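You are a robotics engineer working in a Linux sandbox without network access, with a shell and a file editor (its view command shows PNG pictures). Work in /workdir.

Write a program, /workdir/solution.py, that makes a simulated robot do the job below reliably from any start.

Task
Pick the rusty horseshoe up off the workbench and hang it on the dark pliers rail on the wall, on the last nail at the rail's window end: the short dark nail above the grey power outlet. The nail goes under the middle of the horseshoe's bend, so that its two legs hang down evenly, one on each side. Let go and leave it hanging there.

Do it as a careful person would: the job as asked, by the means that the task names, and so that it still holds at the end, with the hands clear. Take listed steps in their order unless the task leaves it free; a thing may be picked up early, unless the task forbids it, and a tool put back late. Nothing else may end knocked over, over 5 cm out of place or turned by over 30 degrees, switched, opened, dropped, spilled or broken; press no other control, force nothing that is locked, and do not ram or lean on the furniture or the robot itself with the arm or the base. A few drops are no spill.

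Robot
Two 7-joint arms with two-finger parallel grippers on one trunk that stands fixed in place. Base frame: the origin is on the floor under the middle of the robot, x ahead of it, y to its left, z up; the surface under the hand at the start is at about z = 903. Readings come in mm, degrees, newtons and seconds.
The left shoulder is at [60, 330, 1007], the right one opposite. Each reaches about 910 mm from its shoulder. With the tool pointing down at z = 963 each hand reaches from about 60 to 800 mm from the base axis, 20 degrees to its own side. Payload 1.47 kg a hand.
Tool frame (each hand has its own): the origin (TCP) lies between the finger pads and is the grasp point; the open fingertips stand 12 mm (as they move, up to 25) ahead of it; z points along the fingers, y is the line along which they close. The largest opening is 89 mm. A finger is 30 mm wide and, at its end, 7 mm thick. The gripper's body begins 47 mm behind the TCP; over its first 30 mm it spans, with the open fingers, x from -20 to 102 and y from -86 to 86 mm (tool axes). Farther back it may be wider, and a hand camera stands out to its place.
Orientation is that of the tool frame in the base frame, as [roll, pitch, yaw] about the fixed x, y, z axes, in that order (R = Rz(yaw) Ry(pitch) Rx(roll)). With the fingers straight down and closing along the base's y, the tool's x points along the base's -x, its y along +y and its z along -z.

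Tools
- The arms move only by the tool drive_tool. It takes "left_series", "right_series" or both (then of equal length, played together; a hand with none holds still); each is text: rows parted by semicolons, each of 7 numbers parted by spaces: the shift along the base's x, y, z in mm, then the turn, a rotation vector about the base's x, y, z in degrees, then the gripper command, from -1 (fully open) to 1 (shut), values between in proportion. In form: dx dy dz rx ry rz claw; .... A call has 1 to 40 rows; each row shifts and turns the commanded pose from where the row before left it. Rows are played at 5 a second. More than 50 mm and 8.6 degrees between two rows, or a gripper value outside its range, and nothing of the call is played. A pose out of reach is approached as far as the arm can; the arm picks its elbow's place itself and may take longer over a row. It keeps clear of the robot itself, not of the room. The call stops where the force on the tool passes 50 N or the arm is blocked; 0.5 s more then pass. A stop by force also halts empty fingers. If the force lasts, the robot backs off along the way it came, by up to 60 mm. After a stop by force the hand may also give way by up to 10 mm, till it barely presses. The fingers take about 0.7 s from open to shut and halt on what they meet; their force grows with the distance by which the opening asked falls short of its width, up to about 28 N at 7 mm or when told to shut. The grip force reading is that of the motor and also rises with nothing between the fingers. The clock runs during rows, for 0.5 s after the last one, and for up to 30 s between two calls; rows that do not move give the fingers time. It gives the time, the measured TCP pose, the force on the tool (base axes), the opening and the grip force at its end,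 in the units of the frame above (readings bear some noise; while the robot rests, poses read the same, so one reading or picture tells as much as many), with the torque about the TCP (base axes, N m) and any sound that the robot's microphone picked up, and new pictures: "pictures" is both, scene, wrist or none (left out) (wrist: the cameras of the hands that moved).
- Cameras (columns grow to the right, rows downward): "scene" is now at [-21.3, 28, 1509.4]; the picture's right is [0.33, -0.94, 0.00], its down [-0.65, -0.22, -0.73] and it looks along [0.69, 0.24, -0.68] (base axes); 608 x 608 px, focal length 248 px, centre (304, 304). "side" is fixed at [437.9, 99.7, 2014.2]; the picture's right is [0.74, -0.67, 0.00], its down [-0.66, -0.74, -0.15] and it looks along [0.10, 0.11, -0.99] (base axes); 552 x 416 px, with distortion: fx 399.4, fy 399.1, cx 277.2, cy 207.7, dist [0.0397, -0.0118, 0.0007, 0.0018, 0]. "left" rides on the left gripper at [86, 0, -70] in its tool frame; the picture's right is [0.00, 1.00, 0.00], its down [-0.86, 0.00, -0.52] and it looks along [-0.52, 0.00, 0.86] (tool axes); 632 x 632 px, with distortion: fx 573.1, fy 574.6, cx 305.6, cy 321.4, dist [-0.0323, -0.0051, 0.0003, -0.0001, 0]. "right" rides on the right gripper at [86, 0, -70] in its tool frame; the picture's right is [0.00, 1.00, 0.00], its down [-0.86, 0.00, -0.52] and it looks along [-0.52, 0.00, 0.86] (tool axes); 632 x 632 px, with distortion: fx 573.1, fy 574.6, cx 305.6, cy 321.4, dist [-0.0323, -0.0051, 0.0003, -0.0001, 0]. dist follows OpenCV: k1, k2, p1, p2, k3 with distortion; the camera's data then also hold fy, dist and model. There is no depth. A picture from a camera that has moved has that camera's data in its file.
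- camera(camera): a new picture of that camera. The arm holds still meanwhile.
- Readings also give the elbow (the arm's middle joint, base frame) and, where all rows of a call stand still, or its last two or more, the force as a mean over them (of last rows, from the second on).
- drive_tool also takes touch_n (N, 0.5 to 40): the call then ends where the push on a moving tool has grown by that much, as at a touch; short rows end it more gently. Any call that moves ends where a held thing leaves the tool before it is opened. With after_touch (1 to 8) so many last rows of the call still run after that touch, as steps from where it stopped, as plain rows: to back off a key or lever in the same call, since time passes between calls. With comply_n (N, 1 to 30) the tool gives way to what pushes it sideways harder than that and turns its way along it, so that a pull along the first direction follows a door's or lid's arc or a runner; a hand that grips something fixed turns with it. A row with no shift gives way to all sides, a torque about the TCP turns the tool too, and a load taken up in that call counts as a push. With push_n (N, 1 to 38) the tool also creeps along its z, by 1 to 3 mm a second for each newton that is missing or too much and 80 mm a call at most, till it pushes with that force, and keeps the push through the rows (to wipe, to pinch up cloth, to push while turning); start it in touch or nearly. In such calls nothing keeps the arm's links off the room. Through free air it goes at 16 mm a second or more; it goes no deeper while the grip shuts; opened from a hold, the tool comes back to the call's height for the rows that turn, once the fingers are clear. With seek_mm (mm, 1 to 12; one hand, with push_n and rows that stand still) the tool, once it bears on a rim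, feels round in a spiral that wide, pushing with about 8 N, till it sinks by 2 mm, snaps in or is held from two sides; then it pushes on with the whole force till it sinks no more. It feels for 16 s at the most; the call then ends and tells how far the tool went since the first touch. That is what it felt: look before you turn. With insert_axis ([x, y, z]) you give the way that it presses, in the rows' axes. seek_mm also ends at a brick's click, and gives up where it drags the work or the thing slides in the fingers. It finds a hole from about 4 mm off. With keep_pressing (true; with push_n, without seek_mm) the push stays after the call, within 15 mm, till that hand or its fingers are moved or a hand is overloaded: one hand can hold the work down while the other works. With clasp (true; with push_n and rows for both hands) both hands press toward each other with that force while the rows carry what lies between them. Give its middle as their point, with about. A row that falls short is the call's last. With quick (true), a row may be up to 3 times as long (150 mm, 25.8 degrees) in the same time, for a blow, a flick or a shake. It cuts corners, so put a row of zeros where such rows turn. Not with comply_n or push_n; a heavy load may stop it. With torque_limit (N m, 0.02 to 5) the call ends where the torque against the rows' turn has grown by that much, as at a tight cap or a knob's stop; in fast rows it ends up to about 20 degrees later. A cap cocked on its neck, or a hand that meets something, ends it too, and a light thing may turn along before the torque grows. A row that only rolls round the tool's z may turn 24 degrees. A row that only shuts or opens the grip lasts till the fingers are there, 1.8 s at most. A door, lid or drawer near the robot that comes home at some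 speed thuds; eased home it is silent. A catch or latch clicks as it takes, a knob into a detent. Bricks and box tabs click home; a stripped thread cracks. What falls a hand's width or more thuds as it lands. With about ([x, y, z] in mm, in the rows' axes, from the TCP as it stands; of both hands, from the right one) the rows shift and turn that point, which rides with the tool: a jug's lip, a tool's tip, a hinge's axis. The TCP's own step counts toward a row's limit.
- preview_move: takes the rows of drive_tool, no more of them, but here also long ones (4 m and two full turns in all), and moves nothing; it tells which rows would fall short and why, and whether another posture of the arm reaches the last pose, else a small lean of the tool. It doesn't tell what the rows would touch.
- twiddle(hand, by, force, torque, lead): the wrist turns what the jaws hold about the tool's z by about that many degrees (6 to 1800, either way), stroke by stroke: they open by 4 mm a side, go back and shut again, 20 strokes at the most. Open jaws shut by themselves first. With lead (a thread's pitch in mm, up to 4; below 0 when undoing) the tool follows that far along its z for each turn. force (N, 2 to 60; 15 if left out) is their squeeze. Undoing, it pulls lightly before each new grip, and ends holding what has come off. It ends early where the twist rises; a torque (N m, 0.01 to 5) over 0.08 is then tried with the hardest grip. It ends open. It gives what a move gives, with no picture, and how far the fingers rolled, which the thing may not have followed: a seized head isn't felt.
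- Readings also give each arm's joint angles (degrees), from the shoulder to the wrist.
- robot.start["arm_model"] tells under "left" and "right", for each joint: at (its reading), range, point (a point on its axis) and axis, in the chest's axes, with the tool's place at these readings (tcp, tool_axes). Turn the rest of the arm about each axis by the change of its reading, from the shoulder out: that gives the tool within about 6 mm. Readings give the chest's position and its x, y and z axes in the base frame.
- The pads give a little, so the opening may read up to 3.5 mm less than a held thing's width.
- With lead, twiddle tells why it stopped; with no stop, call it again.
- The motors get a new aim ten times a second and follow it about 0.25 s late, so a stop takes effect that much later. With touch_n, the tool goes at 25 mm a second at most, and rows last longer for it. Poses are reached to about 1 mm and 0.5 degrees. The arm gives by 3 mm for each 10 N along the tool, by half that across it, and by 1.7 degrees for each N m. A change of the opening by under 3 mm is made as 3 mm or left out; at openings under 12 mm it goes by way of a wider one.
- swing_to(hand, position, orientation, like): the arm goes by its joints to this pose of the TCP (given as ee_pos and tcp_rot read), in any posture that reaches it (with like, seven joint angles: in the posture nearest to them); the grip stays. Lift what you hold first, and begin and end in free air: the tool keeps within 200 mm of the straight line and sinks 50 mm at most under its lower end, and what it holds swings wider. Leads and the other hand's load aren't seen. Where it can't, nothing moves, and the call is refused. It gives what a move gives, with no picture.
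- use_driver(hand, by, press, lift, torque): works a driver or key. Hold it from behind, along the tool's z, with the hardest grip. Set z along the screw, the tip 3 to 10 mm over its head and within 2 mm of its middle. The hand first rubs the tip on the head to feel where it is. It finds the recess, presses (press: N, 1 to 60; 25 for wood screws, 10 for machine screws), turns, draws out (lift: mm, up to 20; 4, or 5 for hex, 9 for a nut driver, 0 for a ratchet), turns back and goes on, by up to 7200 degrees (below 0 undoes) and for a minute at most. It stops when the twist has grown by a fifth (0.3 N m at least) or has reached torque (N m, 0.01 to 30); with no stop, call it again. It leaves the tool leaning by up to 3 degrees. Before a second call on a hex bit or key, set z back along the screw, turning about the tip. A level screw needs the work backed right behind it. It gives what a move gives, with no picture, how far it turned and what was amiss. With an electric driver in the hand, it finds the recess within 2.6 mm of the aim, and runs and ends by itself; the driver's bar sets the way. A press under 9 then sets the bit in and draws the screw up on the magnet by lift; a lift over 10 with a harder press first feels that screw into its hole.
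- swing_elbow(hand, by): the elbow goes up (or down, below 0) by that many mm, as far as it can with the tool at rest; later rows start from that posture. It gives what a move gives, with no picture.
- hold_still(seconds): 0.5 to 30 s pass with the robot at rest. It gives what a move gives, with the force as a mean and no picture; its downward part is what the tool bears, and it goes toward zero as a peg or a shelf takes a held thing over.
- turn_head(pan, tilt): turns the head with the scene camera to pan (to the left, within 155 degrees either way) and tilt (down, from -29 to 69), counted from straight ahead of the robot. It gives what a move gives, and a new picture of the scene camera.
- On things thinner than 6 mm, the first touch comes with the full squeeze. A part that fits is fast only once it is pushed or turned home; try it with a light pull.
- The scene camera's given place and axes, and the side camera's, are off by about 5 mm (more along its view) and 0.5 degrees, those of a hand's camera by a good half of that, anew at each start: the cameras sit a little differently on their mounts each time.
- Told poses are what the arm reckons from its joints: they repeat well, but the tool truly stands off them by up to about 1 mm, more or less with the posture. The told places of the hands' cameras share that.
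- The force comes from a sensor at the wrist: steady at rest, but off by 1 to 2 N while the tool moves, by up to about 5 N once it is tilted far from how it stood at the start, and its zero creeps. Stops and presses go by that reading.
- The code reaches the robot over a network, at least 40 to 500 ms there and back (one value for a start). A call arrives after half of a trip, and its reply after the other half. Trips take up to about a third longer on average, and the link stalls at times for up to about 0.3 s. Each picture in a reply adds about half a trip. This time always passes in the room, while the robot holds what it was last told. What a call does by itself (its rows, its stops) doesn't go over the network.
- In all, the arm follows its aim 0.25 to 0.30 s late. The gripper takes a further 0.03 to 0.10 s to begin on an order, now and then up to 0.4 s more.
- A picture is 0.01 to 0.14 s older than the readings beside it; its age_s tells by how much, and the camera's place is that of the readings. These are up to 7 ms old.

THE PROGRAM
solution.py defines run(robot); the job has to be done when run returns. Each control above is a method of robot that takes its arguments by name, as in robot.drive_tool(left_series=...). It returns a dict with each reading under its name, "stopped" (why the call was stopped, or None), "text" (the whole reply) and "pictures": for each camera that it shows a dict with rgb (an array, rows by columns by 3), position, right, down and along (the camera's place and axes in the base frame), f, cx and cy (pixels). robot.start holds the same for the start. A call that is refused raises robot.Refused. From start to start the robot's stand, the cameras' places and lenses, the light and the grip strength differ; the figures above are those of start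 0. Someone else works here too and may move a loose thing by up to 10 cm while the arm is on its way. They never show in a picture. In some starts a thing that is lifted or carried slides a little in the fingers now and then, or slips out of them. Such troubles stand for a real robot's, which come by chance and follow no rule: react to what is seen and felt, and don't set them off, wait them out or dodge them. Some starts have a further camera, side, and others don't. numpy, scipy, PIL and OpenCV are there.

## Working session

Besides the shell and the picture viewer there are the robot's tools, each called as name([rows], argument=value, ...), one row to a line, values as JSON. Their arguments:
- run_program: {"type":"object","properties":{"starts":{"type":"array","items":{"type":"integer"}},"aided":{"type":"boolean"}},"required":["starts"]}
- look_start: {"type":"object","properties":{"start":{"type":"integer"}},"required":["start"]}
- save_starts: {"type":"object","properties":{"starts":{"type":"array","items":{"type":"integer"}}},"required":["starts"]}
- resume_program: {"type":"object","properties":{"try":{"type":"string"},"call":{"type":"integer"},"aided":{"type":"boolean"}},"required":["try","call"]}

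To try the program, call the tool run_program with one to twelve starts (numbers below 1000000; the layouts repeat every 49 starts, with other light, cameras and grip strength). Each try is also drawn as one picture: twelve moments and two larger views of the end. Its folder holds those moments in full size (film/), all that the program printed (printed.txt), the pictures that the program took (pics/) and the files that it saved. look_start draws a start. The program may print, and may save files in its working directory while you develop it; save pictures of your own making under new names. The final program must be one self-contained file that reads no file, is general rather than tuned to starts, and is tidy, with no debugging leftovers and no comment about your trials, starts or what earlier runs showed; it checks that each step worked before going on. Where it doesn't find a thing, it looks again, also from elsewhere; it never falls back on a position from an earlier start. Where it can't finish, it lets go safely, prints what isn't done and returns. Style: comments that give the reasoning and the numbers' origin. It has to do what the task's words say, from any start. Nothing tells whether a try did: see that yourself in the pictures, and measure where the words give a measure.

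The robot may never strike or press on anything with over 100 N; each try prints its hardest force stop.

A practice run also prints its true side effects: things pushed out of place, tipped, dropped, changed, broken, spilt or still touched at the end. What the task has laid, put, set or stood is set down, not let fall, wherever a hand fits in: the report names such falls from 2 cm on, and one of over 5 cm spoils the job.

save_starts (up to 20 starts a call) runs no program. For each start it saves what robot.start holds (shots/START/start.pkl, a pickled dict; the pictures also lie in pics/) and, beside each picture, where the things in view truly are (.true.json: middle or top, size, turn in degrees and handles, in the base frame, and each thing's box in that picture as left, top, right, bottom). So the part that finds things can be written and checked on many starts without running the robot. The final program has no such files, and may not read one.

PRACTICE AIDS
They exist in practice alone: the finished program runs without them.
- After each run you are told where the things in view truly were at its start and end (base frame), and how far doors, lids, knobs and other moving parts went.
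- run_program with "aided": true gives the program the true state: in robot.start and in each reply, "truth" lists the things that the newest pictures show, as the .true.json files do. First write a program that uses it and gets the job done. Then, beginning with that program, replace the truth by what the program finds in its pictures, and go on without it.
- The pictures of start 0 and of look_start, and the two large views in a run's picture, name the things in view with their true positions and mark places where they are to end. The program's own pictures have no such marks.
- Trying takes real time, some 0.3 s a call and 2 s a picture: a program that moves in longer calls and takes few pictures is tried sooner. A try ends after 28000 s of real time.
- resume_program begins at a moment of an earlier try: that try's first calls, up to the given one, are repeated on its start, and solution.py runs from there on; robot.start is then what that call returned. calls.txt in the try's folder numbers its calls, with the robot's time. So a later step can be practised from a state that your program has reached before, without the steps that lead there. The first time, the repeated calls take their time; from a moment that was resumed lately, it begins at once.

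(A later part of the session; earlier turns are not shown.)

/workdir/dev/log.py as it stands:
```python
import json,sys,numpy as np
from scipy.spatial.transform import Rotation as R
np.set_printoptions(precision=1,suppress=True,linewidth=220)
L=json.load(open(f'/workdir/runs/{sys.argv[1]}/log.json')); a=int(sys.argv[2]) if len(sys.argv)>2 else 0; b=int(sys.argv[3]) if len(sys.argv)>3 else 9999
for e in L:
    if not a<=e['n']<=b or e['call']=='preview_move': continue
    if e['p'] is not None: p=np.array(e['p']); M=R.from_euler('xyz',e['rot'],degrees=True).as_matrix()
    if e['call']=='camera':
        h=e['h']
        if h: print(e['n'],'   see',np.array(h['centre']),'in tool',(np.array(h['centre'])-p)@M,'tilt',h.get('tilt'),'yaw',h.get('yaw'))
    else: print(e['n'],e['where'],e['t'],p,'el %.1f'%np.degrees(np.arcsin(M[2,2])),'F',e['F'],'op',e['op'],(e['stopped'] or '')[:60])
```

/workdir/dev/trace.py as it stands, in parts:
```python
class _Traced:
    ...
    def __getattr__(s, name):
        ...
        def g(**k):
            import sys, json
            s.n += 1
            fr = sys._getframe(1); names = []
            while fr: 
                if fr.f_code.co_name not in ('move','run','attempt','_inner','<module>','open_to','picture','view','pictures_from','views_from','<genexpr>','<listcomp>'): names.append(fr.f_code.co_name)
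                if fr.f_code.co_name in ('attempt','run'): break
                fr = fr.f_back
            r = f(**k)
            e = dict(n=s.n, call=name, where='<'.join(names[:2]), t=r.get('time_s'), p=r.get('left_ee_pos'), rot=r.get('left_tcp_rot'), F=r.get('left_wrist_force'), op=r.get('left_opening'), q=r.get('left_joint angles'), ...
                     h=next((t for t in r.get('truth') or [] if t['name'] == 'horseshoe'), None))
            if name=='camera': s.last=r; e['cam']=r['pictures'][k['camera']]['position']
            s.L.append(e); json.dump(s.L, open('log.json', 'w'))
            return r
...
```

run_program(starts=[0,2,5,7,4], aided=true)

```text
start 0: the program crashed; ended at 9 s after 4 calls; force stops 0; side effects: none; picture: runs/017_start0/film.png
truly, at the start (base frame, mm): horseshoe middle [365.0, 199.0, 907.0], turned -90.0 degrees; pincers nail top [884.0, 250.0, 1215.0], turned -90.0 degrees; jar lid middle [558.0, -91.0, 999.0], turned -90.0 degrees; rivet box middle [344.0, 33.0, 922.0], turned -94.0 degrees; flashlight button middle [534.0, 106.0, 953.0], slid to -0.0 (shut 0.0, open 3.0); jar middle [558.0, -91.0, 953.0], turned -90.0 degrees; jar lid middle [638.0, -16.0, 974.0], turned -90.0 degrees; flashlight middle [526.0, 72.0, 927.0], turned -104.0 degrees; rubber glove middle [382.0, 400.0, 915.0]; jar middle [638.0, -16.0, 940.0], turned -90.0 degrees
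truly, at the end (base frame, mm): horseshoe middle [365.0, 199.0, 907.0], turned -90.0 degrees; pincers nail top [884.0, 250.0, 1215.0], turned -90.0 degrees; combination pliers middle [889.0, 407.0, 1175.0], turned 77.0 degrees; purple pliers jaw middle [889.0, 427.0, 1170.0], turned to 0.0 degrees (shut 0.0, open 28.0); started nail middle [556.0, -350.0, 969.0], slid to 0.0 (shut 0.0, open 22.0); slip-joint pliers middle [889.0, 492.0, 1173.0], turned 77.0 degrees; work lamp middle [912.0, 165.0, 1209.0], turned -90.0 degrees; rubber glove middle [602.0, 429.0, 916.0]; bit holder middle [921.0, 450.0, 1426.0], turned -90.0 degrees; jar lid middle [558.0, -91.0, 999.0], turned -90.0 degrees; parts packet middle [936.0, 265.0, 1462.0], turned 90.0 degrees; third grey pliers jaw middle [889.0, 512.0, 1170.0], turned to 0.0 degrees (shut 0.0, open 28.0); rubber glove middle [382.0, 400.0, 915.0]; flashlight middle [526.0, 72.0, 927.0], turned -104.0 degrees
truly, parts that move: flashlight button slides from 0 (shut) to 3 (open) mm: -0 at the start, -0 to -0 on the way, -0 at the end; purple pliers jaw turns from 0 (shut) to 28 (open) degrees: 0 at the start, 0 to 0 on the way, 0 at the end; third grey pliers jaw turns from 0 (shut) to 28 (open) degrees: 0 at the start, 0 to 0 on the way, 0 at the end; started nail slides from 0 (shut) to 22 (open) mm: 0 at the start, 0 to 0 on the way, 0 at the end
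Traceback (most recent call last):
  File "solution.py", line 1040, in run
    _inner(T)
    ~~~~~~^^^
  File "solution.py", line 978, in run
    job = Job(hand, locate_nail(hand))
                    ~~~~~~~~~~~^^^^^^
  File "solution.py", line 668, in locate_nail
    overview = hand.pictures_from(places)
  File "solution.py", line 602, in pictures_from
    pictures.append(self.picture())
                    ~~~~~~~~~~~~^^
  File "solution.py", line 593, in picture
    return self.robot.camera(camera=self.side)["pictures"][self.side]
           ~~~~~~~~~~~~~~~~~^^^^^^^^^^^^^^^^^^
  File "solution.py", line 1014, in g
    s.L.append(e); json.dump(s.L, open('log.json', 'w'))
                   ~~~~~~~~~^^^^^^^^^^^^^^^^^^^^^^^^^^^^
TypeError: Object of type ndarray is not JSON serializable

start 2: the program crashed; ended at 9 s after 4 calls; force stops 0; side effects: none; picture: runs/017_start2/film.png
truly, at the start (base frame, mm): horseshoe middle [365.0, 148.0, 907.0], turned -90.0 degrees; pincers nail top [884.0, 200.0, 1215.0], turned -90.0 degrees; rivet box middle [344.0, -17.0, 922.0], turned -94.0 degrees; jar lid middle [558.0, -141.0, 999.0], turned -90.0 degrees; rubber glove middle [382.0, 350.0, 915.0]; flashlight button middle [534.0, 55.0, 953.0], slid to -0.0 (shut 0.0, open 3.0); flashlight middle [526.0, 22.0, 927.0], turned -104.0 degrees; jar middle [558.0, -141.0, 953.0], turned -90.0 degrees; jar lid middle [638.0, -66.0, 974.0], turned -90.0 degrees
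truly, at the end (base frame, mm): horseshoe middle [365.0, 148.0, 907.0], turned -90.0 degrees; pincers nail top [884.0, 200.0, 1215.0], turned -90.0 degrees; combination pliers middle [890.0, 357.0, 1175.0], turned 77.0 degrees; purple pliers jaw middle [890.0, 377.0, 1170.0], turned to 0.0 degrees (shut 0.0, open 28.0); jar lid middle [558.0, -141.0, 999.0], turned -90.0 degrees; slip-joint pliers middle [890.0, 442.0, 1173.0], turned 77.0 degrees; rubber glove middle [602.0, 379.0, 916.0]; bit holder middle [921.0, 400.0, 1426.0], turned -90.0 degrees; third grey pliers jaw middle [890.0, 462.0, 1170.0], turned to 0.0 degrees (shut 0.0, open 28.0); started nail middle [556.0, -400.0, 969.0], slid to 0.0 (shut 0.0, open 22.0); rubber glove middle [382.0, 350.0, 915.0]; flashlight button middle [534.0, 55.0, 953.0], slid to -0.0 (shut 0.0, open 3.0); work lamp middle [912.0, 115.0, 1209.0], turned -90.0 degrees; parts packet middle [936.0, 215.0, 1462.0], turned 90.0 degrees; screwdriver middle [915.0, 500.0, 1230.0], turned 90.0 degrees; soccer ball middle [825.0, 411.0, 1001.0], turned -70.0 degrees
truly, parts that move: flashlight button slides from 0 (shut) to 3 (open) mm: -0 at the start, -0 to -0 on the way, -0 at the end; purple pliers jaw turns from 0 (shut) to 28 (open) degrees: 0 at the start, 0 to 0 on the way, 0 at the end; third grey pliers jaw turns from 0 (shut) to 28 (open) degrees: 0 at the start, 0 to 0 on the way, 0 at the end; started nail slides from 0 (shut) to 22 (open) mm: 0 at the start, 0 to 0 on the way, 0 at the end
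Traceback (most recent call last):
  File "solution.py", line 1040, in run
    _inner(T)
    ~~~~~~^^^
  File "solution.py", line 978, in run
    job = Job(hand, locate_nail(hand))
                    ~~~~~~~~~~~^^^^^^
  File "solution.py", line 668, in locate_nail
    overview = hand.pictures_from(places)
  File "solution.py", line 602, in pictures_from
    pictures.append(self.picture())
                    ~~~~~~~~~~~~^^
  File "solution.py", line 593, in picture
    return self.robot.camera(camera=self.side)["pictures"][self.side]
           ~~~~~~~~~~~~~~~~~^^^^^^^^^^^^^^^^^^
  File "solution.py", line 1014, in g
    s.L.append(e); json.dump(s.L, open('log.json', 'w'))
                   ~~~~~~~~~^^^^^^^^^^^^^^^^^^^^^^^^^^^^
TypeError: Object of type ndarray is not JSON serializable

start 5: the program crashed; ended at 8 s after 4 calls; force stops 0; side effects: none; picture: runs/017_start5/film.png
truly, at the start (base frame, mm): horseshoe middle [365.0, 148.0, 907.0], turned -90.0 degrees; pincers nail top [884.0, 200.0, 1215.0], turned -90.0 degrees; rivet box middle [344.0, -17.0, 922.0], turned -94.0 degrees; jar lid middle [558.0, -141.0, 999.0], turned -90.0 degrees; rubber glove middle [382.0, 350.0, 915.0]; flashlight button middle [534.0, 55.0, 953.0], slid to -0.0 (shut 0.0, open 3.0); jar middle [558.0, -141.0, 953.0], turned -90.0 degrees; flashlight middle [526.0, 22.0, 927.0], turned -104.0 degrees; jar lid middle [638.0, -66.0, 974.0], turned -90.0 degrees
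truly, at the end (base frame, mm): horseshoe middle [365.0, 148.0, 907.0], turned -90.0 degrees; pincers nail top [884.0, 200.0, 1215.0], turned -90.0 degrees; combination pliers middle [890.0, 357.0, 1175.0], turned 77.0 degrees; purple pliers jaw middle [890.0, 377.0, 1170.0], turned to 0.0 degrees (shut 0.0, open 28.0); jar lid middle [558.0, -141.0, 999.0], turned -90.0 degrees; slip-joint pliers middle [890.0, 442.0, 1173.0], turned 77.0 degrees; rubber glove middle [602.0, 379.0, 916.0]; bit holder middle [921.0, 400.0, 1426.0], turned -90.0 degrees; third grey pliers jaw middle [890.0, 462.0, 1170.0], turned to 0.0 degrees (shut 0.0, open 28.0); started nail middle [556.0, -400.0, 969.0], slid to 0.0 (shut 0.0, open 22.0); rubber glove middle [382.0, 350.0, 915.0]; work lamp middle [912.0, 115.0, 1209.0], turned -90.0 degrees; parts packet middle [936.0, 215.0, 1462.0], turned 90.0 degrees; screwdriver middle [915.0, 500.0, 1230.0], turned 90.0 degrees; soccer ball middle [825.0, 411.0, 1001.0], turned -70.0 degrees; wooden dowel middle [688.0, 396.0, 909.0], turned -94.0 degrees
truly, parts that move: flashlight button slides from 0 (shut) to 3 (open) mm: -0 at the start, -0 to -0 on the way, -0 at the end; purple pliers jaw turns from 0 (shut) to 28 (open) degrees: 0 at the start, 0 to 0 on the way, 0 at the end; third grey pliers jaw turns from 0 (shut) to 28 (open) degrees: 0 at the start, 0 to 0 on the way, 0 at the end; started nail slides from 0 (shut) to 22 (open) mm: 0 at the start, 0 to 0 on the way, 0 at the end
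Traceback (most recent call last):
  File "solution.py", line 1040, in run
    _inner(T)
    ~~~~~~^^^
  File "solution.py", line 978, in run
    job = Job(hand, locate_nail(hand))
                    ~~~~~~~~~~~^^^^^^
  File "solution.py", line 668, in locate_nail
    overview = hand.pictures_from(places)
  File "solution.py", line 602, in pictures_from
    pictures.append(self.picture())
                    ~~~~~~~~~~~~^^
  File "solution.py", line 593, in picture
    return self.robot.camera(camera=self.side)["pictures"][self.side]
           ~~~~~~~~~~~~~~~~~^^^^^^^^^^^^^^^^^^
  File "solution.py", line 1014, in g
    s.L.append(e); json.dump(s.L, open('log.json', 'w'))
                   ~~~~~~~~~^^^^^^^^^^^^^^^^^^^^^^^^^^^^
TypeError: Object of type ndarray is not JSON serializable

start 7: the program crashed; ended at 9 s after 4 calls; force stops 0; side effects: none; picture: runs/017_start7/film.png
truly, at the start (base frame, mm): horseshoe middle [365.0, 98.0, 907.0], turned -90.0 degrees; pincers nail top [884.0, 150.0, 1215.0], turned -90.0 degrees; rivet box middle [344.0, -67.0, 922.0], turned -94.0 degrees; rubber glove middle [382.0, 300.0, 915.0]; flashlight button middle [534.0, 5.0, 953.0], slid to -0.0 (shut 0.0, open 3.0); jar lid middle [558.0, -191.0, 999.0], turned -90.0 degrees; flashlight middle [526.0, -28.0, 927.0], turned -104.0 degrees; jar middle [558.0, -191.0, 953.0], turned -90.0 degrees
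truly, at the end (base frame, mm): horseshoe middle [365.0, 98.0, 907.0], turned -90.0 degrees; pincers nail top [884.0, 150.0, 1215.0], turned -90.0 degrees; combination pliers middle [890.0, 307.0, 1175.0], turned 77.0 degrees; purple pliers jaw middle [890.0, 327.0, 1170.0], turned to 0.0 degrees (shut 0.0, open 28.0); jar lid middle [558.0, -191.0, 999.0], turned -90.0 degrees; slip-joint pliers middle [890.0, 392.0, 1173.0], turned 77.0 degrees; rubber glove middle [602.0, 329.0, 916.0]; bit holder middle [921.0, 350.0, 1426.0], turned -90.0 degrees; third grey pliers jaw middle [890.0, 412.0, 1170.0], turned to 0.0 degrees (shut 0.0, open 28.0); rivet box middle [344.0, -67.0, 922.0], turned -94.0 degrees; rubber glove middle [382.0, 300.0, 915.0]; screwdriver middle [915.0, 450.0, 1230.0], turned 90.0 degrees; jar middle [558.0, -191.0, 953.0], turned -90.0 degrees; parts packet middle [936.0, 165.0, 1462.0], turned 90.0 degrees; work lamp middle [912.0, 65.0, 1209.0], turned -90.0 degrees; flashlight button middle [534.0, 5.0, 953.0], slid to -0.0 (shut 0.0, open 3.0)
truly, parts that move: flashlight button slides from 0 (shut) to 3 (open) mm: -0 at the start, -0 to -0 on the way, -0 at the end; started nail slides from 0 (shut) to 22 (open) mm: 0 at the start, 0 to 0 on the way, 0 at the end; purple pliers jaw turns from 0 (shut) to 28 (open) degrees: 0 at the start, 0 to 0 on the way, 0 at the end; third grey pliers jaw turns from 0 (shut) to 28 (open) degrees: 0 at the start, 0 to 0 on the way, 0 at the end
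Traceback (most recent call last):
  File "solution.py", line 1040, in run
    _inner(T)
    ~~~~~~^^^
  File "solution.py", line 978, in run
    job = Job(hand, locate_nail(hand))
                    ~~~~~~~~~~~^^^^^^
  File "solution.py", line 668, in locate_nail
    overview = hand.pictures_from(places)
  File "solution.py", line 602, in pictures_from
    pictures.append(self.picture())
                    ~~~~~~~~~~~~^^
  File "solution.py", line 593, in picture
    return self.robot.camera(camera=self.side)["pictures"][self.side]
           ~~~~~~~~~~~~~~~~~^^^^^^^^^^^^^^^^^^
  File "solution.py", line 1014, in g
    s.L.append(e); json.dump(s.L, open('log.json', 'w'))
                   ~~~~~~~~~^^^^^^^^^^^^^^^^^^^^^^^^^^^^
TypeError: Object of type ndarray is not JSON serializable

start 4: the program crashed; ended at 8 s after 4 calls; force stops 0; side effects: none; picture: runs/017_start4/film.png
truly, at the start (base frame, mm): horseshoe middle [365.0, 98.0, 907.0], turned -90.0 degrees; pincers nail top [884.0, 150.0, 1215.0], turned -90.0 degrees; rivet box middle [344.0, -67.0, 922.0], turned -94.0 degrees; rubber glove middle [382.0, 300.0, 915.0]; jar lid middle [558.0, -191.0, 999.0], turned -90.0 degrees; flashlight button middle [534.0, 5.0, 953.0], slid to -0.0 (shut 0.0, open 3.0); flashlight middle [526.0, -28.0, 927.0], turned -104.0 degrees; jar middle [558.0, -191.0, 953.0], turned -90.0 degrees
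truly, at the end (base frame, mm): horseshoe middle [365.0, 98.0, 907.0], turned -90.0 degrees; pincers nail top [884.0, 150.0, 1215.0], turned -90.0 degrees; combination pliers middle [890.0, 307.0, 1175.0], turned 77.0 degrees; purple pliers jaw middle [890.0, 327.0, 1170.0], turned to 0.0 degrees (shut 0.0, open 28.0); jar lid middle [558.0, -191.0, 999.0], turned -90.0 degrees; slip-joint pliers middle [890.0, 392.0, 1173.0], turned 77.0 degrees; rubber glove middle [602.0, 329.0, 916.0]; bit holder middle [921.0, 350.0, 1426.0], turned -90.0 degrees; third grey pliers jaw middle [890.0, 412.0, 1170.0], turned to 0.0 degrees (shut 0.0, open 28.0); rivet box middle [344.0, -67.0, 922.0], turned -94.0 degrees; rubber glove middle [382.0, 300.0, 915.0]; screwdriver middle [915.0, 450.0, 1230.0], turned 90.0 degrees; jar middle [558.0, -191.0, 953.0], turned -90.0 degrees; parts packet middle [936.0, 165.0, 1462.0], turned 90.0 degrees; work lamp middle [912.0, 65.0, 1209.0], turned -90.0 degrees; soccer ball middle [825.0, 361.0, 1001.0], turned -70.0 degrees
truly, parts that move: flashlight button slides from 0 (shut) to 3 (open) mm: -0 at the start, -0 to -0 on the way, -0 at the end; purple pliers jaw turns from 0 (shut) to 28 (open) degrees: 0 at the start, 0 to 0 on the way, 0 at the end; third grey pliers jaw turns from 0 (shut) to 28 (open) degrees: 0 at the start, 0 to 0 on the way, 0 at the end
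Traceback (most recent call last):
  File "solution.py", line 1040, in run
    _inner(T)
    ~~~~~~^^^
  File "solution.py", line 978, in run
    job = Job(hand, locate_nail(hand))
                    ~~~~~~~~~~~^^^^^^
  File "solution.py", line 668, in locate_nail
    overview = hand.pictures_from(places)
  File "solution.py", line 602, in pictures_from
    pictures.append(self.picture())
                    ~~~~~~~~~~~~^^
  File "solution.py", line 593, in picture
    return self.robot.camera(camera=self.side)["pictures"][self.side]
           ~~~~~~~~~~~~~~~~~^^^^^^^^^^^^^^^^^^
  File "solution.py", line 1014, in g
    s.L.append(e); json.dump(s.L, open('log.json', 'w'))
                   ~~~~~~~~~^^^^^^^^^^^^^^^^^^^^^^^^^^^^
TypeError: Object of type ndarray is not JSON serializable
```

```bash
cd /workdir; sed -i "s/s.last=r; e\['cam'\]=r\['pictures'\]\[k\['camera'\]\]\['position'\]/e['cam']=[float(x) for x in r['pictures'][k['camera']]['position']]/" dev/trace.py; grep -n "e\['cam'\]" dev/trace.py; (cat src/p*.py; echo "TRUE_HOLD=1"; cat dev/trace.py) > solution.py
```

```text
18:            if name=='camera': e['cam']=[float(x) for x in r['pictures'][k['camera']]['position']]
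```

run_program(starts=[5], aided=true)

```text
start 5: the program ran to its end; ended at 101 s after 63 calls; force stops 0; side effects: none; picture: runs/018_start5/film.png
truly, at the start (base frame, mm): horseshoe middle [365.0, 148.0, 907.0], turned -90.0 degrees; pincers nail top [884.0, 200.0, 1215.0], turned -90.0 degrees; rivet box middle [344.0, -17.0, 922.0], turned -94.0 degrees; jar lid middle [558.0, -141.0, 999.0], turned -90.0 degrees; rubber glove middle [382.0, 350.0, 915.0]; flashlight button middle [534.0, 55.0, 953.0], slid to -0.0 (shut 0.0, open 3.0); jar middle [558.0, -141.0, 953.0], turned -90.0 degrees; flashlight middle [526.0, 22.0, 927.0], turned -104.0 degrees; jar lid middle [638.0, -66.0, 974.0], turned -90.0 degrees
truly, at the end (base frame, mm): horseshoe middle [880.0, 199.0, 1171.0], turned 40.0 degrees; pincers nail top [884.0, 200.0, 1215.0], turned -90.0 degrees; flashlight middle [526.0, 22.0, 927.0], turned -104.0 degrees; rubber glove middle [602.0, 379.0, 916.0]; rubber glove middle [382.0, 350.0, 915.0]; jar lid middle [638.0, -66.0, 974.0], turned -90.0 degrees; combination pliers middle [890.0, 357.0, 1175.0], turned 77.0 degrees; work lamp middle [912.0, 115.0, 1209.0], turned -90.0 degrees; wooden dowel middle [688.0, 396.0, 909.0], turned -94.0 degrees; purple pliers jaw middle [890.0, 377.0, 1170.0], turned to 0.0 degrees (shut 0.0, open 28.0); jar middle [638.0, -66.0, 940.0], turned -90.0 degrees; jar lid middle [558.0, -141.0, 999.0], turned -90.0 degrees; soccer ball middle [825.0, 411.0, 1001.0], turned -70.0 degrees; rivet box middle [344.0, -17.0, 922.0], turned -94.0 degrees; slip-joint pliers middle [890.0, 442.0, 1173.0], turned 77.0 degrees; started nail middle [556.0, -400.0, 969.0], slid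 to 0.0 (shut 0.0, open 22.0)
truly, parts that move: flashlight button slides from 0 (shut) to 3 (open) mm: -0 at the start, -0 to -0 on the way, -0 at the end; purple pliers jaw turns from 0 (shut) to 28 (open) degrees: 0 at the start, 0 to 0 on the way, 0 at the end; third grey pliers jaw turns from 0 (shut) to 28 (open) degrees: 0 at the start, 0 to 0 on the way, 0 at the end; second red pliers jaw turns from 0 (shut) to 28 (open) degrees: 0.2 at the start, 0.2 to 0.2 on the way, 0.2 at the end; started nail slides from 0 (shut) to 22 (open) mm: 0 at the start, 0 to 0 on the way, 0 at the end
   [35] shoe at [365.4 146.6 907.5] yaw -90 tilt 0 grip hang
   [46] hold: depth 0.9 tilt 0.0 off [111.4 -99.2 470.5]
   [48] hold: depth 1.1 tilt 0.0 off [ 0.6 10.5 35.5]
   [50] hold: depth 1.0 tilt 0.0 off [-1.1  2.7 -0.4]
   [60] hangs [ 0.2  0.  -7.8] -1.0
The horseshoe hangs evenly on the nail.
```

run_program(starts=[0,2,7,4,3,8], aided=true)

```text
start 0: the program ran to its end; ended at 152 s after 94 calls; force stops 0; side effects: none; picture: runs/019_start0/film.png
truly, at the start (base frame, mm): horseshoe middle [365.0, 199.0, 907.0], turned -90.0 degrees; pincers nail top [884.0, 250.0, 1215.0], turned -90.0 degrees; jar lid middle [558.0, -91.0, 999.0], turned -90.0 degrees; rivet box middle [344.0, 33.0, 922.0], turned -94.0 degrees; flashlight button middle [534.0, 106.0, 953.0], slid to -0.0 (shut 0.0, open 3.0); jar middle [558.0, -91.0, 953.0], turned -90.0 degrees; jar lid middle [638.0, -16.0, 974.0], turned -90.0 degrees; flashlight middle [526.0, 72.0, 927.0], turned -104.0 degrees; rubber glove middle [382.0, 400.0, 915.0]; jar middle [638.0, -16.0, 940.0], turned -90.0 degrees
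truly, at the end (base frame, mm): horseshoe middle [877.0, 250.0, 1171.0], turned 21.0 degrees; pincers nail top [884.0, 250.0, 1215.0], turned -90.0 degrees; flashlight middle [526.0, 72.0, 927.0], turned -104.0 degrees; jar lid middle [638.0, -16.0, 974.0], turned -90.0 degrees; rubber glove middle [602.0, 429.0, 916.0]; work lamp middle [912.0, 165.0, 1209.0], turned -90.0 degrees; rubber glove middle [382.0, 400.0, 915.0]; combination pliers middle [889.0, 407.0, 1175.0], turned 77.0 degrees; jar middle [638.0, -16.0, 940.0], turned -90.0 degrees; jar lid middle [558.0, -91.0, 999.0], turned -90.0 degrees; purple pliers jaw middle [889.0, 427.0, 1170.0], turned to 0.0 degrees (shut 0.0, open 28.0); wooden dowel middle [688.0, 446.0, 909.0], turned -94.0 degrees; rivet box middle [344.0, 33.0, 922.0], turned -94.0 degrees; soccer ball middle [825.0, 461.0, 1001.0], turned -70.0 degrees; started nail middle [556.0, -350.0, 969.0], slid to 0.0 (shut 0.0, open 22.0); jar middle [558.0, -91.0, 953.0], turned -90.0 degrees
truly, parts that move: flashlight button slides from 0 (shut) to 3 (open) mm: -0 at the start, -0 to -0 on the way, -0 at the end; purple pliers jaw turns from 0 (shut) to 28 (open) degrees: 0 at the start, 0 to 0 on the way, 0 at the end; third grey pliers jaw turns from 0 (shut) to 28 (open) degrees: 0 at the start, 0 to 0 on the way, 0 at the end; second red pliers jaw turns from 0 (shut) to 28 (open) degrees: 0.2 at the start, 0.2 to 0.2 on the way, 0.2 at the end; started nail slides from 0 (shut) to 22 (open) mm: 0 at the start, 0 to 0 on the way, 0 at the end
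   [22] shoe at [364.6 196.8 908. ] yaw -90 tilt 1 grip hang
Setback: stopped in row 6 (left hand): the held thing left the tool; the commanded pose is now the measured one.
   [44] shoe at [381.2 195.3 907.6] yaw -90 tilt 1 grip hang
Setback: stopped in row 5 (left hand): the held thing left the tool; the commanded pose is now the measured one.
   [66] shoe at [386.2 196.7 908.5] yaw -89 tilt 1 grip hang
   [77] hold: depth -0.2 tilt 0.0 off [ 108.5 -109.4  434.6]
   [79] hold: depth 4.2 tilt 0.0 off [-0.   8.6 39.2]
   [81] hold: depth 4.2 tilt 0.0 off [-1.1 -1.6  1. ]
   [91] hangs [-0.7 -0.8 -5.7] -0.6
The horseshoe hangs evenly on the nail.

start 2: the program ran to its end; ended at 92 s after 50 calls; force stops 0; side effects: none; picture: runs/019_start2/film.png
truly, at the start (base frame, mm): horseshoe middle [365.0, 148.0, 907.0], turned -90.0 degrees; pincers nail top [884.0, 200.0, 1215.0], turned -90.0 degrees; rivet box middle [344.0, -17.0, 922.0], turned -94.0 degrees; jar lid middle [558.0, -141.0, 999.0], turned -90.0 degrees; rubber glove middle [382.0, 350.0, 915.0]; flashlight button middle [534.0, 55.0, 953.0], slid to -0.0 (shut 0.0, open 3.0); flashlight middle [526.0, 22.0, 927.0], turned -104.0 degrees; jar middle [558.0, -141.0, 953.0], turned -90.0 degrees; jar lid middle [638.0, -66.0, 974.0], turned -90.0 degrees
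truly, at the end (base frame, mm): horseshoe middle [880.0, 199.0, 1171.0], turned 42.0 degrees; pincers nail top [884.0, 200.0, 1215.0], turned -90.0 degrees; flashlight button middle [534.0, 55.0, 953.0], slid to -0.0 (shut 0.0, open 3.0); flashlight middle [526.0, 22.0, 927.0], turned -104.0 degrees; rubber glove middle [602.0, 379.0, 916.0]; rubber glove middle [382.0, 350.0, 915.0]; jar lid middle [638.0, -66.0, 974.0], turned -90.0 degrees; combination pliers middle [890.0, 357.0, 1175.0], turned 77.0 degrees; work lamp middle [912.0, 115.0, 1209.0], turned -90.0 degrees; wooden dowel middle [688.0, 396.0, 909.0], turned -94.0 degrees; purple pliers jaw middle [890.0, 377.0, 1170.0], turned to 0.0 degrees (shut 0.0, open 28.0); jar middle [638.0, -66.0, 940.0], turned -90.0 degrees; jar lid middle [558.0, -141.0, 999.0], turned -90.0 degrees; soccer ball middle [825.0, 411.0, 1001.0], turned -70.0 degrees; rivet box middle [344.0, -17.0, 922.0], turned -94.0 degrees; slip-joint pliers middle [890.0, 442.0, 1173.0], turned 77.0 degrees
truly, parts that move: flashlight button slides from 0 (shut) to 3 (open) mm: -0 at the start, -0 to -0 on the way, -0 at the end; purple pliers jaw turns from 0 (shut) to 28 (open) degrees: 0 at the start, 0 to 0 on the way, 0 at the end; third grey pliers jaw turns from 0 (shut) to 28 (open) degrees: 0 at the start, 0 to 0 on the way, 0 at the end; second red pliers jaw turns from 0 (shut) to 28 (open) degrees: 0.2 at the start, 0.2 to 0.2 on the way, 0.2 at the end
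   [22] shoe at [365.  148.5 907.2] yaw -90 tilt 1 grip hang
   [33] hold: depth -0.3 tilt 0.0 off [116.6 -97.5 469. ]
   [35] hold: depth 0.0 tilt 0.0 off [ 1.   9.4 34.5]
   [37] hold: depth 0.4 tilt 0.0 off [0.3 0.6 1.4]
   [47] hangs [ 0.1  0.6 -7.9] -0.3
The horseshoe hangs evenly on the nail.

start 7: the program ran to its end; ended at 88 s after 50 calls; force stops 0; side effects: none; picture: runs/019_start7/film.png
truly, at the start (base frame, mm): horseshoe middle [365.0, 98.0, 907.0], turned -90.0 degrees; pincers nail top [884.0, 150.0, 1215.0], turned -90.0 degrees; rivet box middle [344.0, -67.0, 922.0], turned -94.0 degrees; rubber glove middle [382.0, 300.0, 915.0]; flashlight button middle [534.0, 5.0, 953.0], slid to -0.0 (shut 0.0, open 3.0); jar lid middle [558.0, -191.0, 999.0], turned -90.0 degrees; flashlight middle [526.0, -28.0, 927.0], turned -104.0 degrees; jar middle [558.0, -191.0, 953.0], turned -90.0 degrees
truly, at the end (base frame, mm): horseshoe middle [878.0, 150.0, 1171.0], turned 18.0 degrees; pincers nail top [884.0, 150.0, 1215.0], turned -90.0 degrees; flashlight button middle [534.0, 5.0, 953.0], slid to -0.0 (shut 0.0, open 3.0); flashlight middle [526.0, -28.0, 927.0], turned -104.0 degrees; rubber glove middle [602.0, 329.0, 916.0]; rubber glove middle [382.0, 300.0, 915.0]; combination pliers middle [890.0, 307.0, 1175.0], turned 77.0 degrees; wooden dowel middle [688.0, 346.0, 909.0], turned -94.0 degrees; jar lid middle [638.0, -116.0, 974.0], turned -90.0 degrees; purple pliers jaw middle [890.0, 327.0, 1170.0], turned to 0.0 degrees (shut 0.0, open 28.0); work lamp middle [912.0, 65.0, 1209.0], turned -90.0 degrees; jar lid middle [558.0, -191.0, 999.0], turned -90.0 degrees; soccer ball middle [825.0, 361.0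, 1001.0], turned -70.0 degrees; jar middle [638.0, -116.0, 940.0], turned -90.0 degrees; slip-joint pliers middle [890.0, 392.0, 1173.0], turned 77.0 degrees; rivet box middle [344.0, -67.0, 922.0], turned -94.0 degrees
truly, parts that move: flashlight button slides from 0 (shut) to 3 (open) mm: -0 at the start, -0 to -0 on the way, -0 at the end; started nail slides from 0 (shut) to 22 (open) mm: 0 at the start, 0 to 0 on the way, 0 at the end; purple pliers jaw turns from 0 (shut) to 28 (open) degrees: 0 at the start, 0 to 0 on the way, 0 at the end; third grey pliers jaw turns from 0 (shut) to 28 (open) degrees: 0 at the start, 0 to 0 on the way, 0 at the end; second red pliers jaw turns from 0 (shut) to 28 (open) degrees: 0.2 at the start, 0.2 to 0.2 on the way, 0.2 at the end
   [22] shoe at [364.8  97.5 907.1] yaw -90 tilt 1 grip hang
   [33] hold: depth -0.1 tilt 0.0 off [114.1 -92.3 478. ]
   [35] hold: depth -0.4 tilt 0.0 off [ 0.4 10.3 34. ]
   [37] hold: depth 0.0 tilt 0.0 off [-1.6 -0.4  1.5]
   [47] hangs [ 0.3 -0.2 -5.8] -0.2
The horseshoe hangs evenly on the nail.

start 4: the program ran to its end; ended at 144 s after 102 calls; force stops 0; side effects: none; picture: runs/019_start4/film.png
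truly, at the start (base frame, mm): horseshoe middle [365.0, 98.0, 907.0], turned -90.0 degrees; pincers nail top [884.0, 150.0, 1215.0], turned -90.0 degrees; rivet box middle [344.0, -67.0, 922.0], turned -94.0 degrees; rubber glove middle [382.0, 300.0, 915.0]; jar lid middle [558.0, -191.0, 999.0], turned -90.0 degrees; flashlight button middle [534.0, 5.0, 953.0], slid to -0.0 (shut 0.0, open 3.0); flashlight middle [526.0, -28.0, 927.0], turned -104.0 degrees; jar middle [558.0, -191.0, 953.0], turned -90.0 degrees
truly, at the end (base frame, mm): horseshoe middle [878.0, 150.0, 1171.0], turned 7.0 degrees; pincers nail top [884.0, 150.0, 1215.0], turned -90.0 degrees; flashlight button middle [534.0, 5.0, 953.0], slid to -0.0 (shut 0.0, open 3.0); flashlight middle [526.0, -28.0, 927.0], turned -104.0 degrees; rubber glove middle [602.0, 329.0, 916.0]; rubber glove middle [382.0, 300.0, 915.0]; combination pliers middle [890.0, 307.0, 1175.0], turned 77.0 degrees; wooden dowel middle [688.0, 346.0, 909.0], turned -94.0 degrees; jar lid middle [638.0, -116.0, 974.0], turned -90.0 degrees; purple pliers jaw middle [890.0, 327.0, 1170.0], turned to 0.0 degrees (shut 0.0, open 28.0); work lamp middle [912.0, 65.0, 1209.0], turned -90.0 degrees; jar lid middle [558.0, -191.0, 999.0], turned -90.0 degrees; soccer ball middle [825.0, 361.0, 1001.0], turned -70.0 degrees; jar middle [638.0, -116.0, 940.0], turned -90.0 degrees; slip-joint pliers middle [890.0, 392.0, 1173.0], turned 77.0 degrees; rivet box middle [344.0, -67.0, 922.0], turned -94.0 degrees
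truly, parts that move: flashlight button slides from 0 (shut) to 3 (open) mm: -0 at the start, -0 to -0 on the way, -0 at the end; purple pliers jaw turns from 0 (shut) to 28 (open) degrees: 0 at the start, 0 to 0 on the way, 0 at the end; third grey pliers jaw turns from 0 (shut) to 28 (open) degrees: 0 at the start, 0 to 0 on the way, 0 at the end
   [22] shoe at [364.2  97.2 908.4] yaw -90 tilt 0 grip hang
   [33] hold: depth -3.7 tilt 0.0 off [115.6 -94.1 473. ]
Setback: the shoe has slid too far out of the fingers to be carried.
   [52] shoe at [425.3  96.5 908.3] yaw -30 tilt 0 grip hang
Setback: stopped in row 5 (left hand): the held thing left the tool; the commanded pose is now the measured one.
   [74] shoe at [427.6  99.6 908.1] yaw -30 tilt 0 grip hang
   [85] hold: depth -0.8 tilt 0.0 off [ 56.5 -28.6 443.3]
   [87] hold: depth -1.3 tilt 0.0 off [ 1.4  8.9 34.3]
   [89] hold: depth -1.2 tilt 0.0 off [-0.6 -0.9  0.5]
   [99] hangs [-0.3 -0.1 -6. ] -0.8
The horseshoe hangs evenly on the nail.

start 3: the program ran to its end; ended at 877 s after 477 calls; force stops 0; side effects: none; picture: runs/019_start3/film.png
truly, at the start (base frame, mm): horseshoe middle [365.0, 198.0, 907.0], turned -90.0 degrees; pincers nail top [884.0, 250.0, 1215.0], turned -90.0 degrees; jar lid middle [558.0, -91.0, 999.0], turned -90.0 degrees; rivet box middle [344.0, 33.0, 922.0], turned -94.0 degrees; jar middle [558.0, -91.0, 953.0], turned -90.0 degrees; flashlight button middle [534.0, 105.0, 953.0], slid to -0.0 (shut 0.0, open 3.0); jar lid middle [638.0, -16.0, 974.0], turned -90.0 degrees; flashlight middle [526.0, 72.0, 927.0], turned -104.0 degrees; rubber glove middle [382.0, 400.0, 915.0]; jar middle [638.0, -16.0, 940.0], turned -90.0 degrees
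truly, at the end (base frame, mm): horseshoe middle [879.0, 250.0, 1171.0], turned 6.0 degrees; pincers nail top [884.0, 250.0, 1215.0], turned -90.0 degrees; rubber glove middle [602.0, 429.0, 916.0]; flashlight button middle [534.0, 105.0, 953.0], slid to -0.0 (shut 0.0, open 3.0); wooden dowel middle [688.0, 446.0, 909.0], turned -94.0 degrees; rubber glove middle [382.0, 400.0, 915.0]; flashlight middle [526.0, 72.0, 927.0], turned -104.0 degrees; combination pliers middle [890.0, 407.0, 1175.0], turned 77.0 degrees; soccer ball middle [825.0, 461.0, 1001.0], turned -70.0 degrees; purple pliers jaw middle [890.0, 427.0, 1170.0], turned to 0.0 degrees (shut 0.0, open 28.0); slip-joint pliers middle [890.0, 492.0, 1173.0], turned 77.0 degrees; third grey pliers jaw middle [890.0, 512.0, 1170.0], turned to 0.0 degrees (shut 0.0, open 28.0); work lamp middle [912.0, 165.0, 1209.0], turned -90.0 degrees; jar lid middle [638.0, -16.0, 974.0], turned -90.0 degrees; jar middle [638.0, -16.0, 940.0], turned -90.0 degrees; started nail middle [556.0, -350.0, 969.0], slid to 0.0 (shut 0.0, open 22.0)
truly, parts that move: flashlight button slides from 0 (shut) to 3 (open) mm: -0 at the start, -0 to -0 on the way, -0 at the end; purple pliers jaw turns from 0 (shut) to 28 (open) degrees: 0 at the start, 0 to 0 on the way, 0 at the end; third grey pliers jaw turns from 0 (shut) to 28 (open) degrees: 0 at the start, 0 to 0 on the way, 0 at the end; second red pliers jaw turns from 0 (shut) to 28 (open) degrees: 0.2 at the start, 0.2 to 0.2 on the way, 0.2 at the end; started nail slides from 0 (shut) to 22 (open) mm: 0 at the start, 0 to 0 on the way, 0 at the end
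.4]
   [253] hold: depth 3.8 tilt 0.0 off [-0.5  2.5 -1.5]
   [263] hangs [ 0.4  4.7 -8.1] -0.5
The horseshoe hangs askew; setting it right.
   [269] hold: depth 2.4 tilt 0.0 off [-2.2  2.6 -1. ]
   [271] hold: depth 2.7 tilt 0.0 off [-0.6  2.7  0.6]
   [281] hangs [ 0.4  4.7 -7.1] -0.1
The horseshoe hangs askew; setting it right.
   [287] hold: depth 4.6 tilt 0.0 off [-2.3  1.5  1.5]
   [289] hold: depth 5.4 tilt 0.0 off [-2.1  1.3  0.6]
   [292] hold: depth 5.7 tilt 0.0 off [-1.4  2.3 -0.5]
   [302] hangs [  0.5   4.7 -11. ] 0.7
The horseshoe hangs askew; setting it right.
   [308] hold: depth 3.8 tilt 0.0 off [-2.   1.3 -2.6]
   [310] hold: depth 3.0 tilt 0.0 off [-1.8  2.6 -0.4]
   [320] hangs [ 0.1  4.9 -8.4] -0.1
The horseshoe hangs askew; setting it right.
   [326] hold: depth 3.9 tilt 0.0 off [-1.8  2.6  0. ]
   [328] hold: depth 3.0 tilt 0.0 off [ 0.3  3.5 -0.3]
   [338] hangs [ 0.5  4.7 -7.2] -0.3
The horseshoe hangs askew; setting it right.
   [344] hold: depth 2.6 tilt 0.0 off [-1.5  2.3  0.2]
   [346] hold: depth 2.6 tilt 0.0 off [-1.   2.1  0.6]
   [356] hangs [ 0.1  4.7 -7. ] -0.8
The horseshoe hangs askew; setting it right.
   [362] hold: depth 3.5 tilt 0.0 off [-1.   2.2  0.6]
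   [364] hold: depth 3.7 tilt 0.0 off [-1.7  2.5 -0. ]
   [374] hangs [ 0.5  4.6 -7.7] 0.2
The horseshoe hangs askew; setting it right.
   [380] hold: depth 3.4 tilt 0.0 off [-1.4  2.5 -1. ]
   [382] hold: depth 3.5 tilt 0.0 off [-0.3  2.5 -0.1]
   [392] hangs [ 0.2  4.4 -8.2] -0.7
The horseshoe hangs askew; setting it right.
   [398] hold: depth 3.8 tilt 0.0 off [-1.9  2.5  0.5]
   [400] hold: depth 3.9 tilt 0.0 off [-0.8  2.3 -0.2]
   [410] hangs [ 0.2  4.5 -8. ] -0.3
The horseshoe hangs askew; setting it right.
   [416] hold: depth 3.5 tilt 0.0 off [-0.8  2.5 -0.2]
   [418] hold: depth 3.0 tilt 0.0 off [-1.7  2.5 -0.4]
   [428] hangs [ 0.1  4.2 -8.6] -0.3
The horseshoe hangs askew; setting it right.
   [434] hold: depth 4.4 tilt 0.0 off [-1.   2.6  0.8]
   [436] hold: depth 5.1 tilt 0.0 off [-1.8  2.8  2. ]
   [446] hangs [ 0.2  4.6 -6.6] 0.2
The horseshoe hangs askew; setting it right.
   [452] hold: depth 2.7 tilt 0.0 off [-2.4  2.4  1.5]
   [454] hold: depth 2.3 tilt 0.0 off [-1.4  2.4  0.7]
   [464] hangs [-0.1  4.8 -7. ] -0.1
The horseshoe hangs askew; setting it right.
   [470] hold: depth 2.5 tilt 0.0 off [-2.5  1.5  0.9]
   [472] hold: depth 3.2 tilt 0.0 off [-1.7  2.3  1.7]
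Not done: the horseshoe isn't seen to hang evenly on the nail: too many setbacks.

start 8: the program ran to its end; ended at 217 s after 132 calls; force stops 0; side effects: none; picture: runs/019_start8/film.png
truly, at the start (base frame, mm): horseshoe middle [365.0, 148.0, 907.0], turned -90.0 degrees; pincers nail top [884.0, 200.0, 1215.0], turned -90.0 degrees; jar lid middle [558.0, -141.0, 999.0], turned -90.0 degrees; rivet box middle [344.0, -17.0, 922.0], turned -94.0 degrees; flashlight button middle [534.0, 55.0, 953.0], slid to -0.0 (shut 0.0, open 3.0); flashlight middle [526.0, 22.0, 927.0], turned -104.0 degrees; jar middle [558.0, -141.0, 953.0], turned -90.0 degrees; jar lid middle [638.0, -66.0, 974.0], turned -90.0 degrees; jar middle [638.0, -66.0, 940.0], turned -90.0 degrees; rubber glove middle [382.0, 350.0, 915.0]
truly, at the end (base frame, mm): horseshoe middle [879.0, 200.0, 1171.0], turned 6.0 degrees; pincers nail top [884.0, 200.0, 1215.0], turned -90.0 degrees; flashlight button middle [534.0, 55.0, 953.0], slid to -0.0 (shut 0.0, open 3.0); flashlight middle [526.0, 22.0, 927.0], turned -104.0 degrees; rubber glove middle [602.0, 379.0, 916.0]; rubber glove middle [382.0, 350.0, 915.0]; jar lid middle [638.0, -66.0, 974.0], turned -90.0 degrees; combination pliers middle [890.0, 357.0, 1175.0], turned 77.0 degrees; work lamp middle [912.0, 115.0, 1209.0], turned -90.0 degrees; wooden dowel middle [688.0, 396.0, 909.0], turned -94.0 degrees; purple pliers jaw middle [890.0, 377.0, 1170.0], turned to 0.0 degrees (shut 0.0, open 28.0); jar middle [638.0, -66.0, 940.0], turned -90.0 degrees; jar lid middle [558.0, -141.0, 999.0], turned -90.0 degrees; soccer ball middle [825.0, 411.0, 1001.0], turned -70.0 degrees; rivet box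 middle [344.0, -17.0, 922.0], turned -94.0 degrees; slip-joint pliers middle [890.0, 442.0, 1173.0], turned 77.0 degrees
truly, parts that move: flashlight button slides from 0 (shut) to 3 (open) mm: -0 at the start, -0 to -0 on the way, -0 at the end; purple pliers jaw turns from 0 (shut) to 28 (open) degrees: 0 at the start, 0 to 0 on the way, 0 at the end; third grey pliers jaw turns from 0 (shut) to 28 (open) degrees: 0 at the start, 0 to 0 on the way, 0 at the end; second red pliers jaw turns from 0 (shut) to 28 (open) degrees: 0.2 at the start, 0.2 to 0.2 on the way, 0.2 at the end
   [22] shoe at [366.  145.4 908. ] yaw -90 tilt 0 grip hang
   [33] hold: depth -4.2 tilt 0.0 off [ 120.1 -101.   463.4]
Setback: the shoe has slid too far out of the fingers to be carried.
   [52] shoe at [427.8 144.6 908.4] yaw -30 tilt 1 grip hang
Setback: stopped in row 6 (left hand): the held thing left the tool; the commanded pose is now the measured one.
   [74] shoe at [444.8 156.2 908.8] yaw -32 tilt 2 grip hang
   [85] hold: depth -4.0 tilt 0.0 off [ 62.5 -41.1 414.8]
Setback: the shoe has slid too far out of the fingers to be carried.
   [104] shoe at [428.3 145.  908.2] yaw -30 tilt 1 grip hang
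   [115] hold: depth 0.3 tilt 0.0 off [ 69.5 -35.5 440.2]
   [117] hold: depth 2.9 tilt 0.0 off [-1.2  8.9 38.2]
   [119] hold: depth 3.0 tilt 0.0 off [ 0.2 -0.9  0.1]
   [129] hangs [-0.6  1.5 -7.1] -0.3
The horseshoe hangs evenly on the nail.
```

```bash
cd /workdir; python3 dev/log.py 018_start5 | cut -c1-170
```

```text
1  2.3 [ 297.5  254.3 1284.4] el -89.9 F [0.0, 0.0, 0.0] op 88.9 
2 swing<locate_nail 6.7 [ 532.8  292.2 1314.4] el -7.1 F [0.2, 1.4, -2.1] op 88.9 
3 locate_nail 8.0 [ 532.9  291.9 1314.5] el -7.1 F [0.2, 1.3, -2.2] op 88.9 
4    see [365. 148. 907.] in tool [178.4 427.5 -17.8] tilt 0 yaw -90.0
5 locate_nail 10.0 [ 532.8  291.5 1204.6] el -7.1 F [0.2, 1.6, -2.1] op 88.9 
6    see [365. 148. 907.] in tool [186.3 318.8 -31.5] tilt 0 yaw -90.0
7 swing<locate_nail 13.4 [ 648.   237.2 1196.7] el 0.0 F [-0.3, 2.2, -1.2] op 88.9 
8 locate_nail 15.5 [ 798.2  236.4 1196.8] el 0.0 F [-0.3, 2.3, -1.4] op 88.9 
9    see [365. 148. 907.] in tool [-204.1  225.1 -432.6] tilt 0 yaw -90.0
10 locate_nail 17.3 [ 807.3  199.3 1232. ] el 0.0 F [-0.3, 2.6, -1.4] op 88.9 
11    see [365. 148. 907.] in tool [-252.8  211.4 -441.9] tilt 0 yaw -90.0
12 locate_nail 19.1 [ 812.2  159.3 1196.9] el 0.1 F [-0.1, 2.5, -1.3] op 88.9 
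13    see [365. 148. 907.] in tool [-243.   157.9 -447.4] tilt 0 yaw -90.0
14 locate_nail 21.7 [ 647.6  237.3 1197.2] el 0.0 F [-0.6, 2.0, -1.2] op 88.9 
15 swing<locate_nail 27.4 [ 533.5  141.3 1314.7] el -7.4 F [0.2, 1.4, -2.2] op 88.9 
16 locate_nail 28.7 [ 533.5  141.3 1314.8] el -7.4 F [0.3, 1.2, -2.3] op 88.9 
17    see [365. 148. 907.] in tool [ 48.3 428.6 -93.3] tilt 0 yaw -90.0
18 locate_nail 30.7 [ 533.2  141.5 1204.4] el -7.3 F [0.3, 1.3, -1.9] op 88.9 
19    see [365. 148. 907.] in tool [  57.7  319.1 -107.7] tilt 0 yaw -90.0
20 swing<locate_nail 33.6 [ 642.   227.2 1197.9] el -0.1 F [-0.1, 2.1, -1.5] op 88.9 
21 locate_nail 35.5 [ 792.5  228.8 1198.8] el -0.1 F [-0.2, 2.3, -1.1] op 88.9 
22    see [365. 148. 907.] in tool [-213.8  213.2 -428.1] tilt 0 yaw -90.0
23 locate_nail 37.3 [ 802.3  190.8 1233.4] el -0.1 F [-0.3, 2.5, -1.6] op 88.9 
24    see [365. 148. 907.] in tool [-262.9  198.5 -437.1] tilt 0 yaw -90.0
25 locate_nail 39.1 [ 807.7  150.8 1198.9] el -0.1 F [-0.2, 2.3, -1.2] op 88.9 
26    see [365. 148. 907.] in tool [-253.   146.5 -442.5] tilt 0 yaw -90.0
27 locate_nail 41.5 [ 641.9  226.7 1198. ] el -0.1 F [-0.2, 2.1, -1.2] op 88.9 
28 swing<search_bench 45.2 [ 339.2  210.9 1168.5] el -58.7 F [0.5, 0.3, -0.8] op 88.9 
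29    see [365. 148. 907.] in tool [-94.3  48.  248.6] tilt 0 yaw -90.0
30 search_bench 48.0 [ 413.7  183.5 1168.7] el -59.0 F [0.6, 0.1, -1.1] op 88.9 
31    see [365. 148. 907.] in tool [-155.2   54.2  212.3] tilt 0 yaw -90.0
32 search_bench 49.8 [ 384.7  135.8 1168.8] el -58.9 F [0.6, 0.3, -0.7] op 88.9 
33    see [365. 148. 907.] in tool [-155.1   -1.2  212.2] tilt 0 yaw -90.0
34 search_bench 51.6 [ 337.4  164.9 1168.7] el -58.9 F [0.6, 0.3, -1.1] op 88.9 
35    see [365. 148. 907.] in tool [-107.5   -0.8  240.8] tilt 0 yaw -90.0
37 take_from_bench 56.3 [ 419.8  157.  1038.8] el -89.9 F [0.0, 0.1, 0.3] op 88.9 
38    see [365. 148. 907.] in tool [  7.1  55.3 131.7] tilt 0 yaw -90.0
39 take_from_bench 58.3 [ 419.8  157.1 1038.5] el -89.9 F [-0.1, 0.0, -0.2] op 35.5 
40 take_from_bench 59.8 [421.  159.  967.3] el -89.6 F [-0.2, -0.2, 0.3] op 35.5 
41    see [365. 148. 907.] in tool [ 8.5 56.  60.7] tilt 0 yaw -90.0
42 close_on<take_from_bench 64.3 [421.6 158.7 927.3] el -89.7 F [-0.6, 0.6, 2.8] op 35.5 
43 close_on<take_from_bench 66.0 [421.7 158.8 927.6] el -89.9 F [-0.6, 0.5, 3.7] op 19.9 
44    see [367. 149. 907.] in tool [ 7.2 55.1 20.7] tilt 0 yaw -90.0
45 stand_up 70.3 [ 420.9  159.3 1138.5] el 6.7 F [-0.4, 2.3, -5.1] op 19.9 
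46    see [ 431.  118. 1096.] in tool [ 8.  55.5 21.6] tilt 97 yaw -118.0
47 carry_to_nail 74.1 [ 833.6  255.3 1169.8] el 6.6 F [-0.4, 2.3, -4.8] op 19.9 
48    see [ 852.  199. 1182.] in tool [ 7.7 56.1 21.2] tilt 97 yaw -175.0
49 hang 79.0 [ 865.8  257.5 1162.8] el 3.0 F [0.0, 4.7, -3.7] op 19.9 stopped in row 19 (left hand): the force on the tool changed
50    see [ 885.  201. 1174.] in tool [ 7.7 56.4 21.2] tilt 93 yaw -171.0
51 let_go<hang 80.8 [ 865.3  255.1 1162.9] el 3.0 F [0.0, 2.3, -1.2] op 33.5 
52 let_go<hang 83.7 [ 791.2  256.9 1152.9] el 3.1 F [-0.1, 2.3, -1.5] op 33.5 
53 withdraw 85.4 [ 760.5  257.2 1152. ] el 3.1 F [-0.4, 2.6, -0.8] op 33.5 
54 withdraw 87.7 [ 556.8  278.2 1162.6] el 3.0 F [0.1, 2.3, -1.6] op 33.5 
55 withdraw 89.4 [ 557.2  278.4 1162.7] el 3.0 F [-0.2, 2.3, -1.4] op 88.9 
56 swing<look_at_nail 91.4 [ 623.8  201.6 1183.8] el 0.2 F [0.0, 2.5, -1.4] op 88.9 
57 look_at_nail 93.3 [ 774.2  203.  1184.6] el 0.2 F [0.0, 2.0, -1.3] op 88.9 
58    see [ 880.  199. 1171.] in tool [ -9.5  11.3 105.7] tilt 89 yaw 40.0
59 look_at_nail 95.1 [ 783.6  147.8 1209.4] el 0.2 F [-0.2, 2.4, -1.6] op 88.9 
60    see [ 880.  199. 1171.] in tool [-58.7 -24.   96.8] tilt 89 yaw 40.0
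61 withdraw 97.4 [ 753.8  147.6 1209.2] el 0.2 F [0.0, 2.2, -1.5] op 88.9 
62 withdraw 99.8 [ 543.5  203.3 1208.4] el 0.2 F [0.0, 2.5, -1.3] op 88.9 
63 withdraw 101.1 [ 543.5  203.3 1208.8] el 0.2 F [-0.1, 2.3, -1.3] op 88.9 
```

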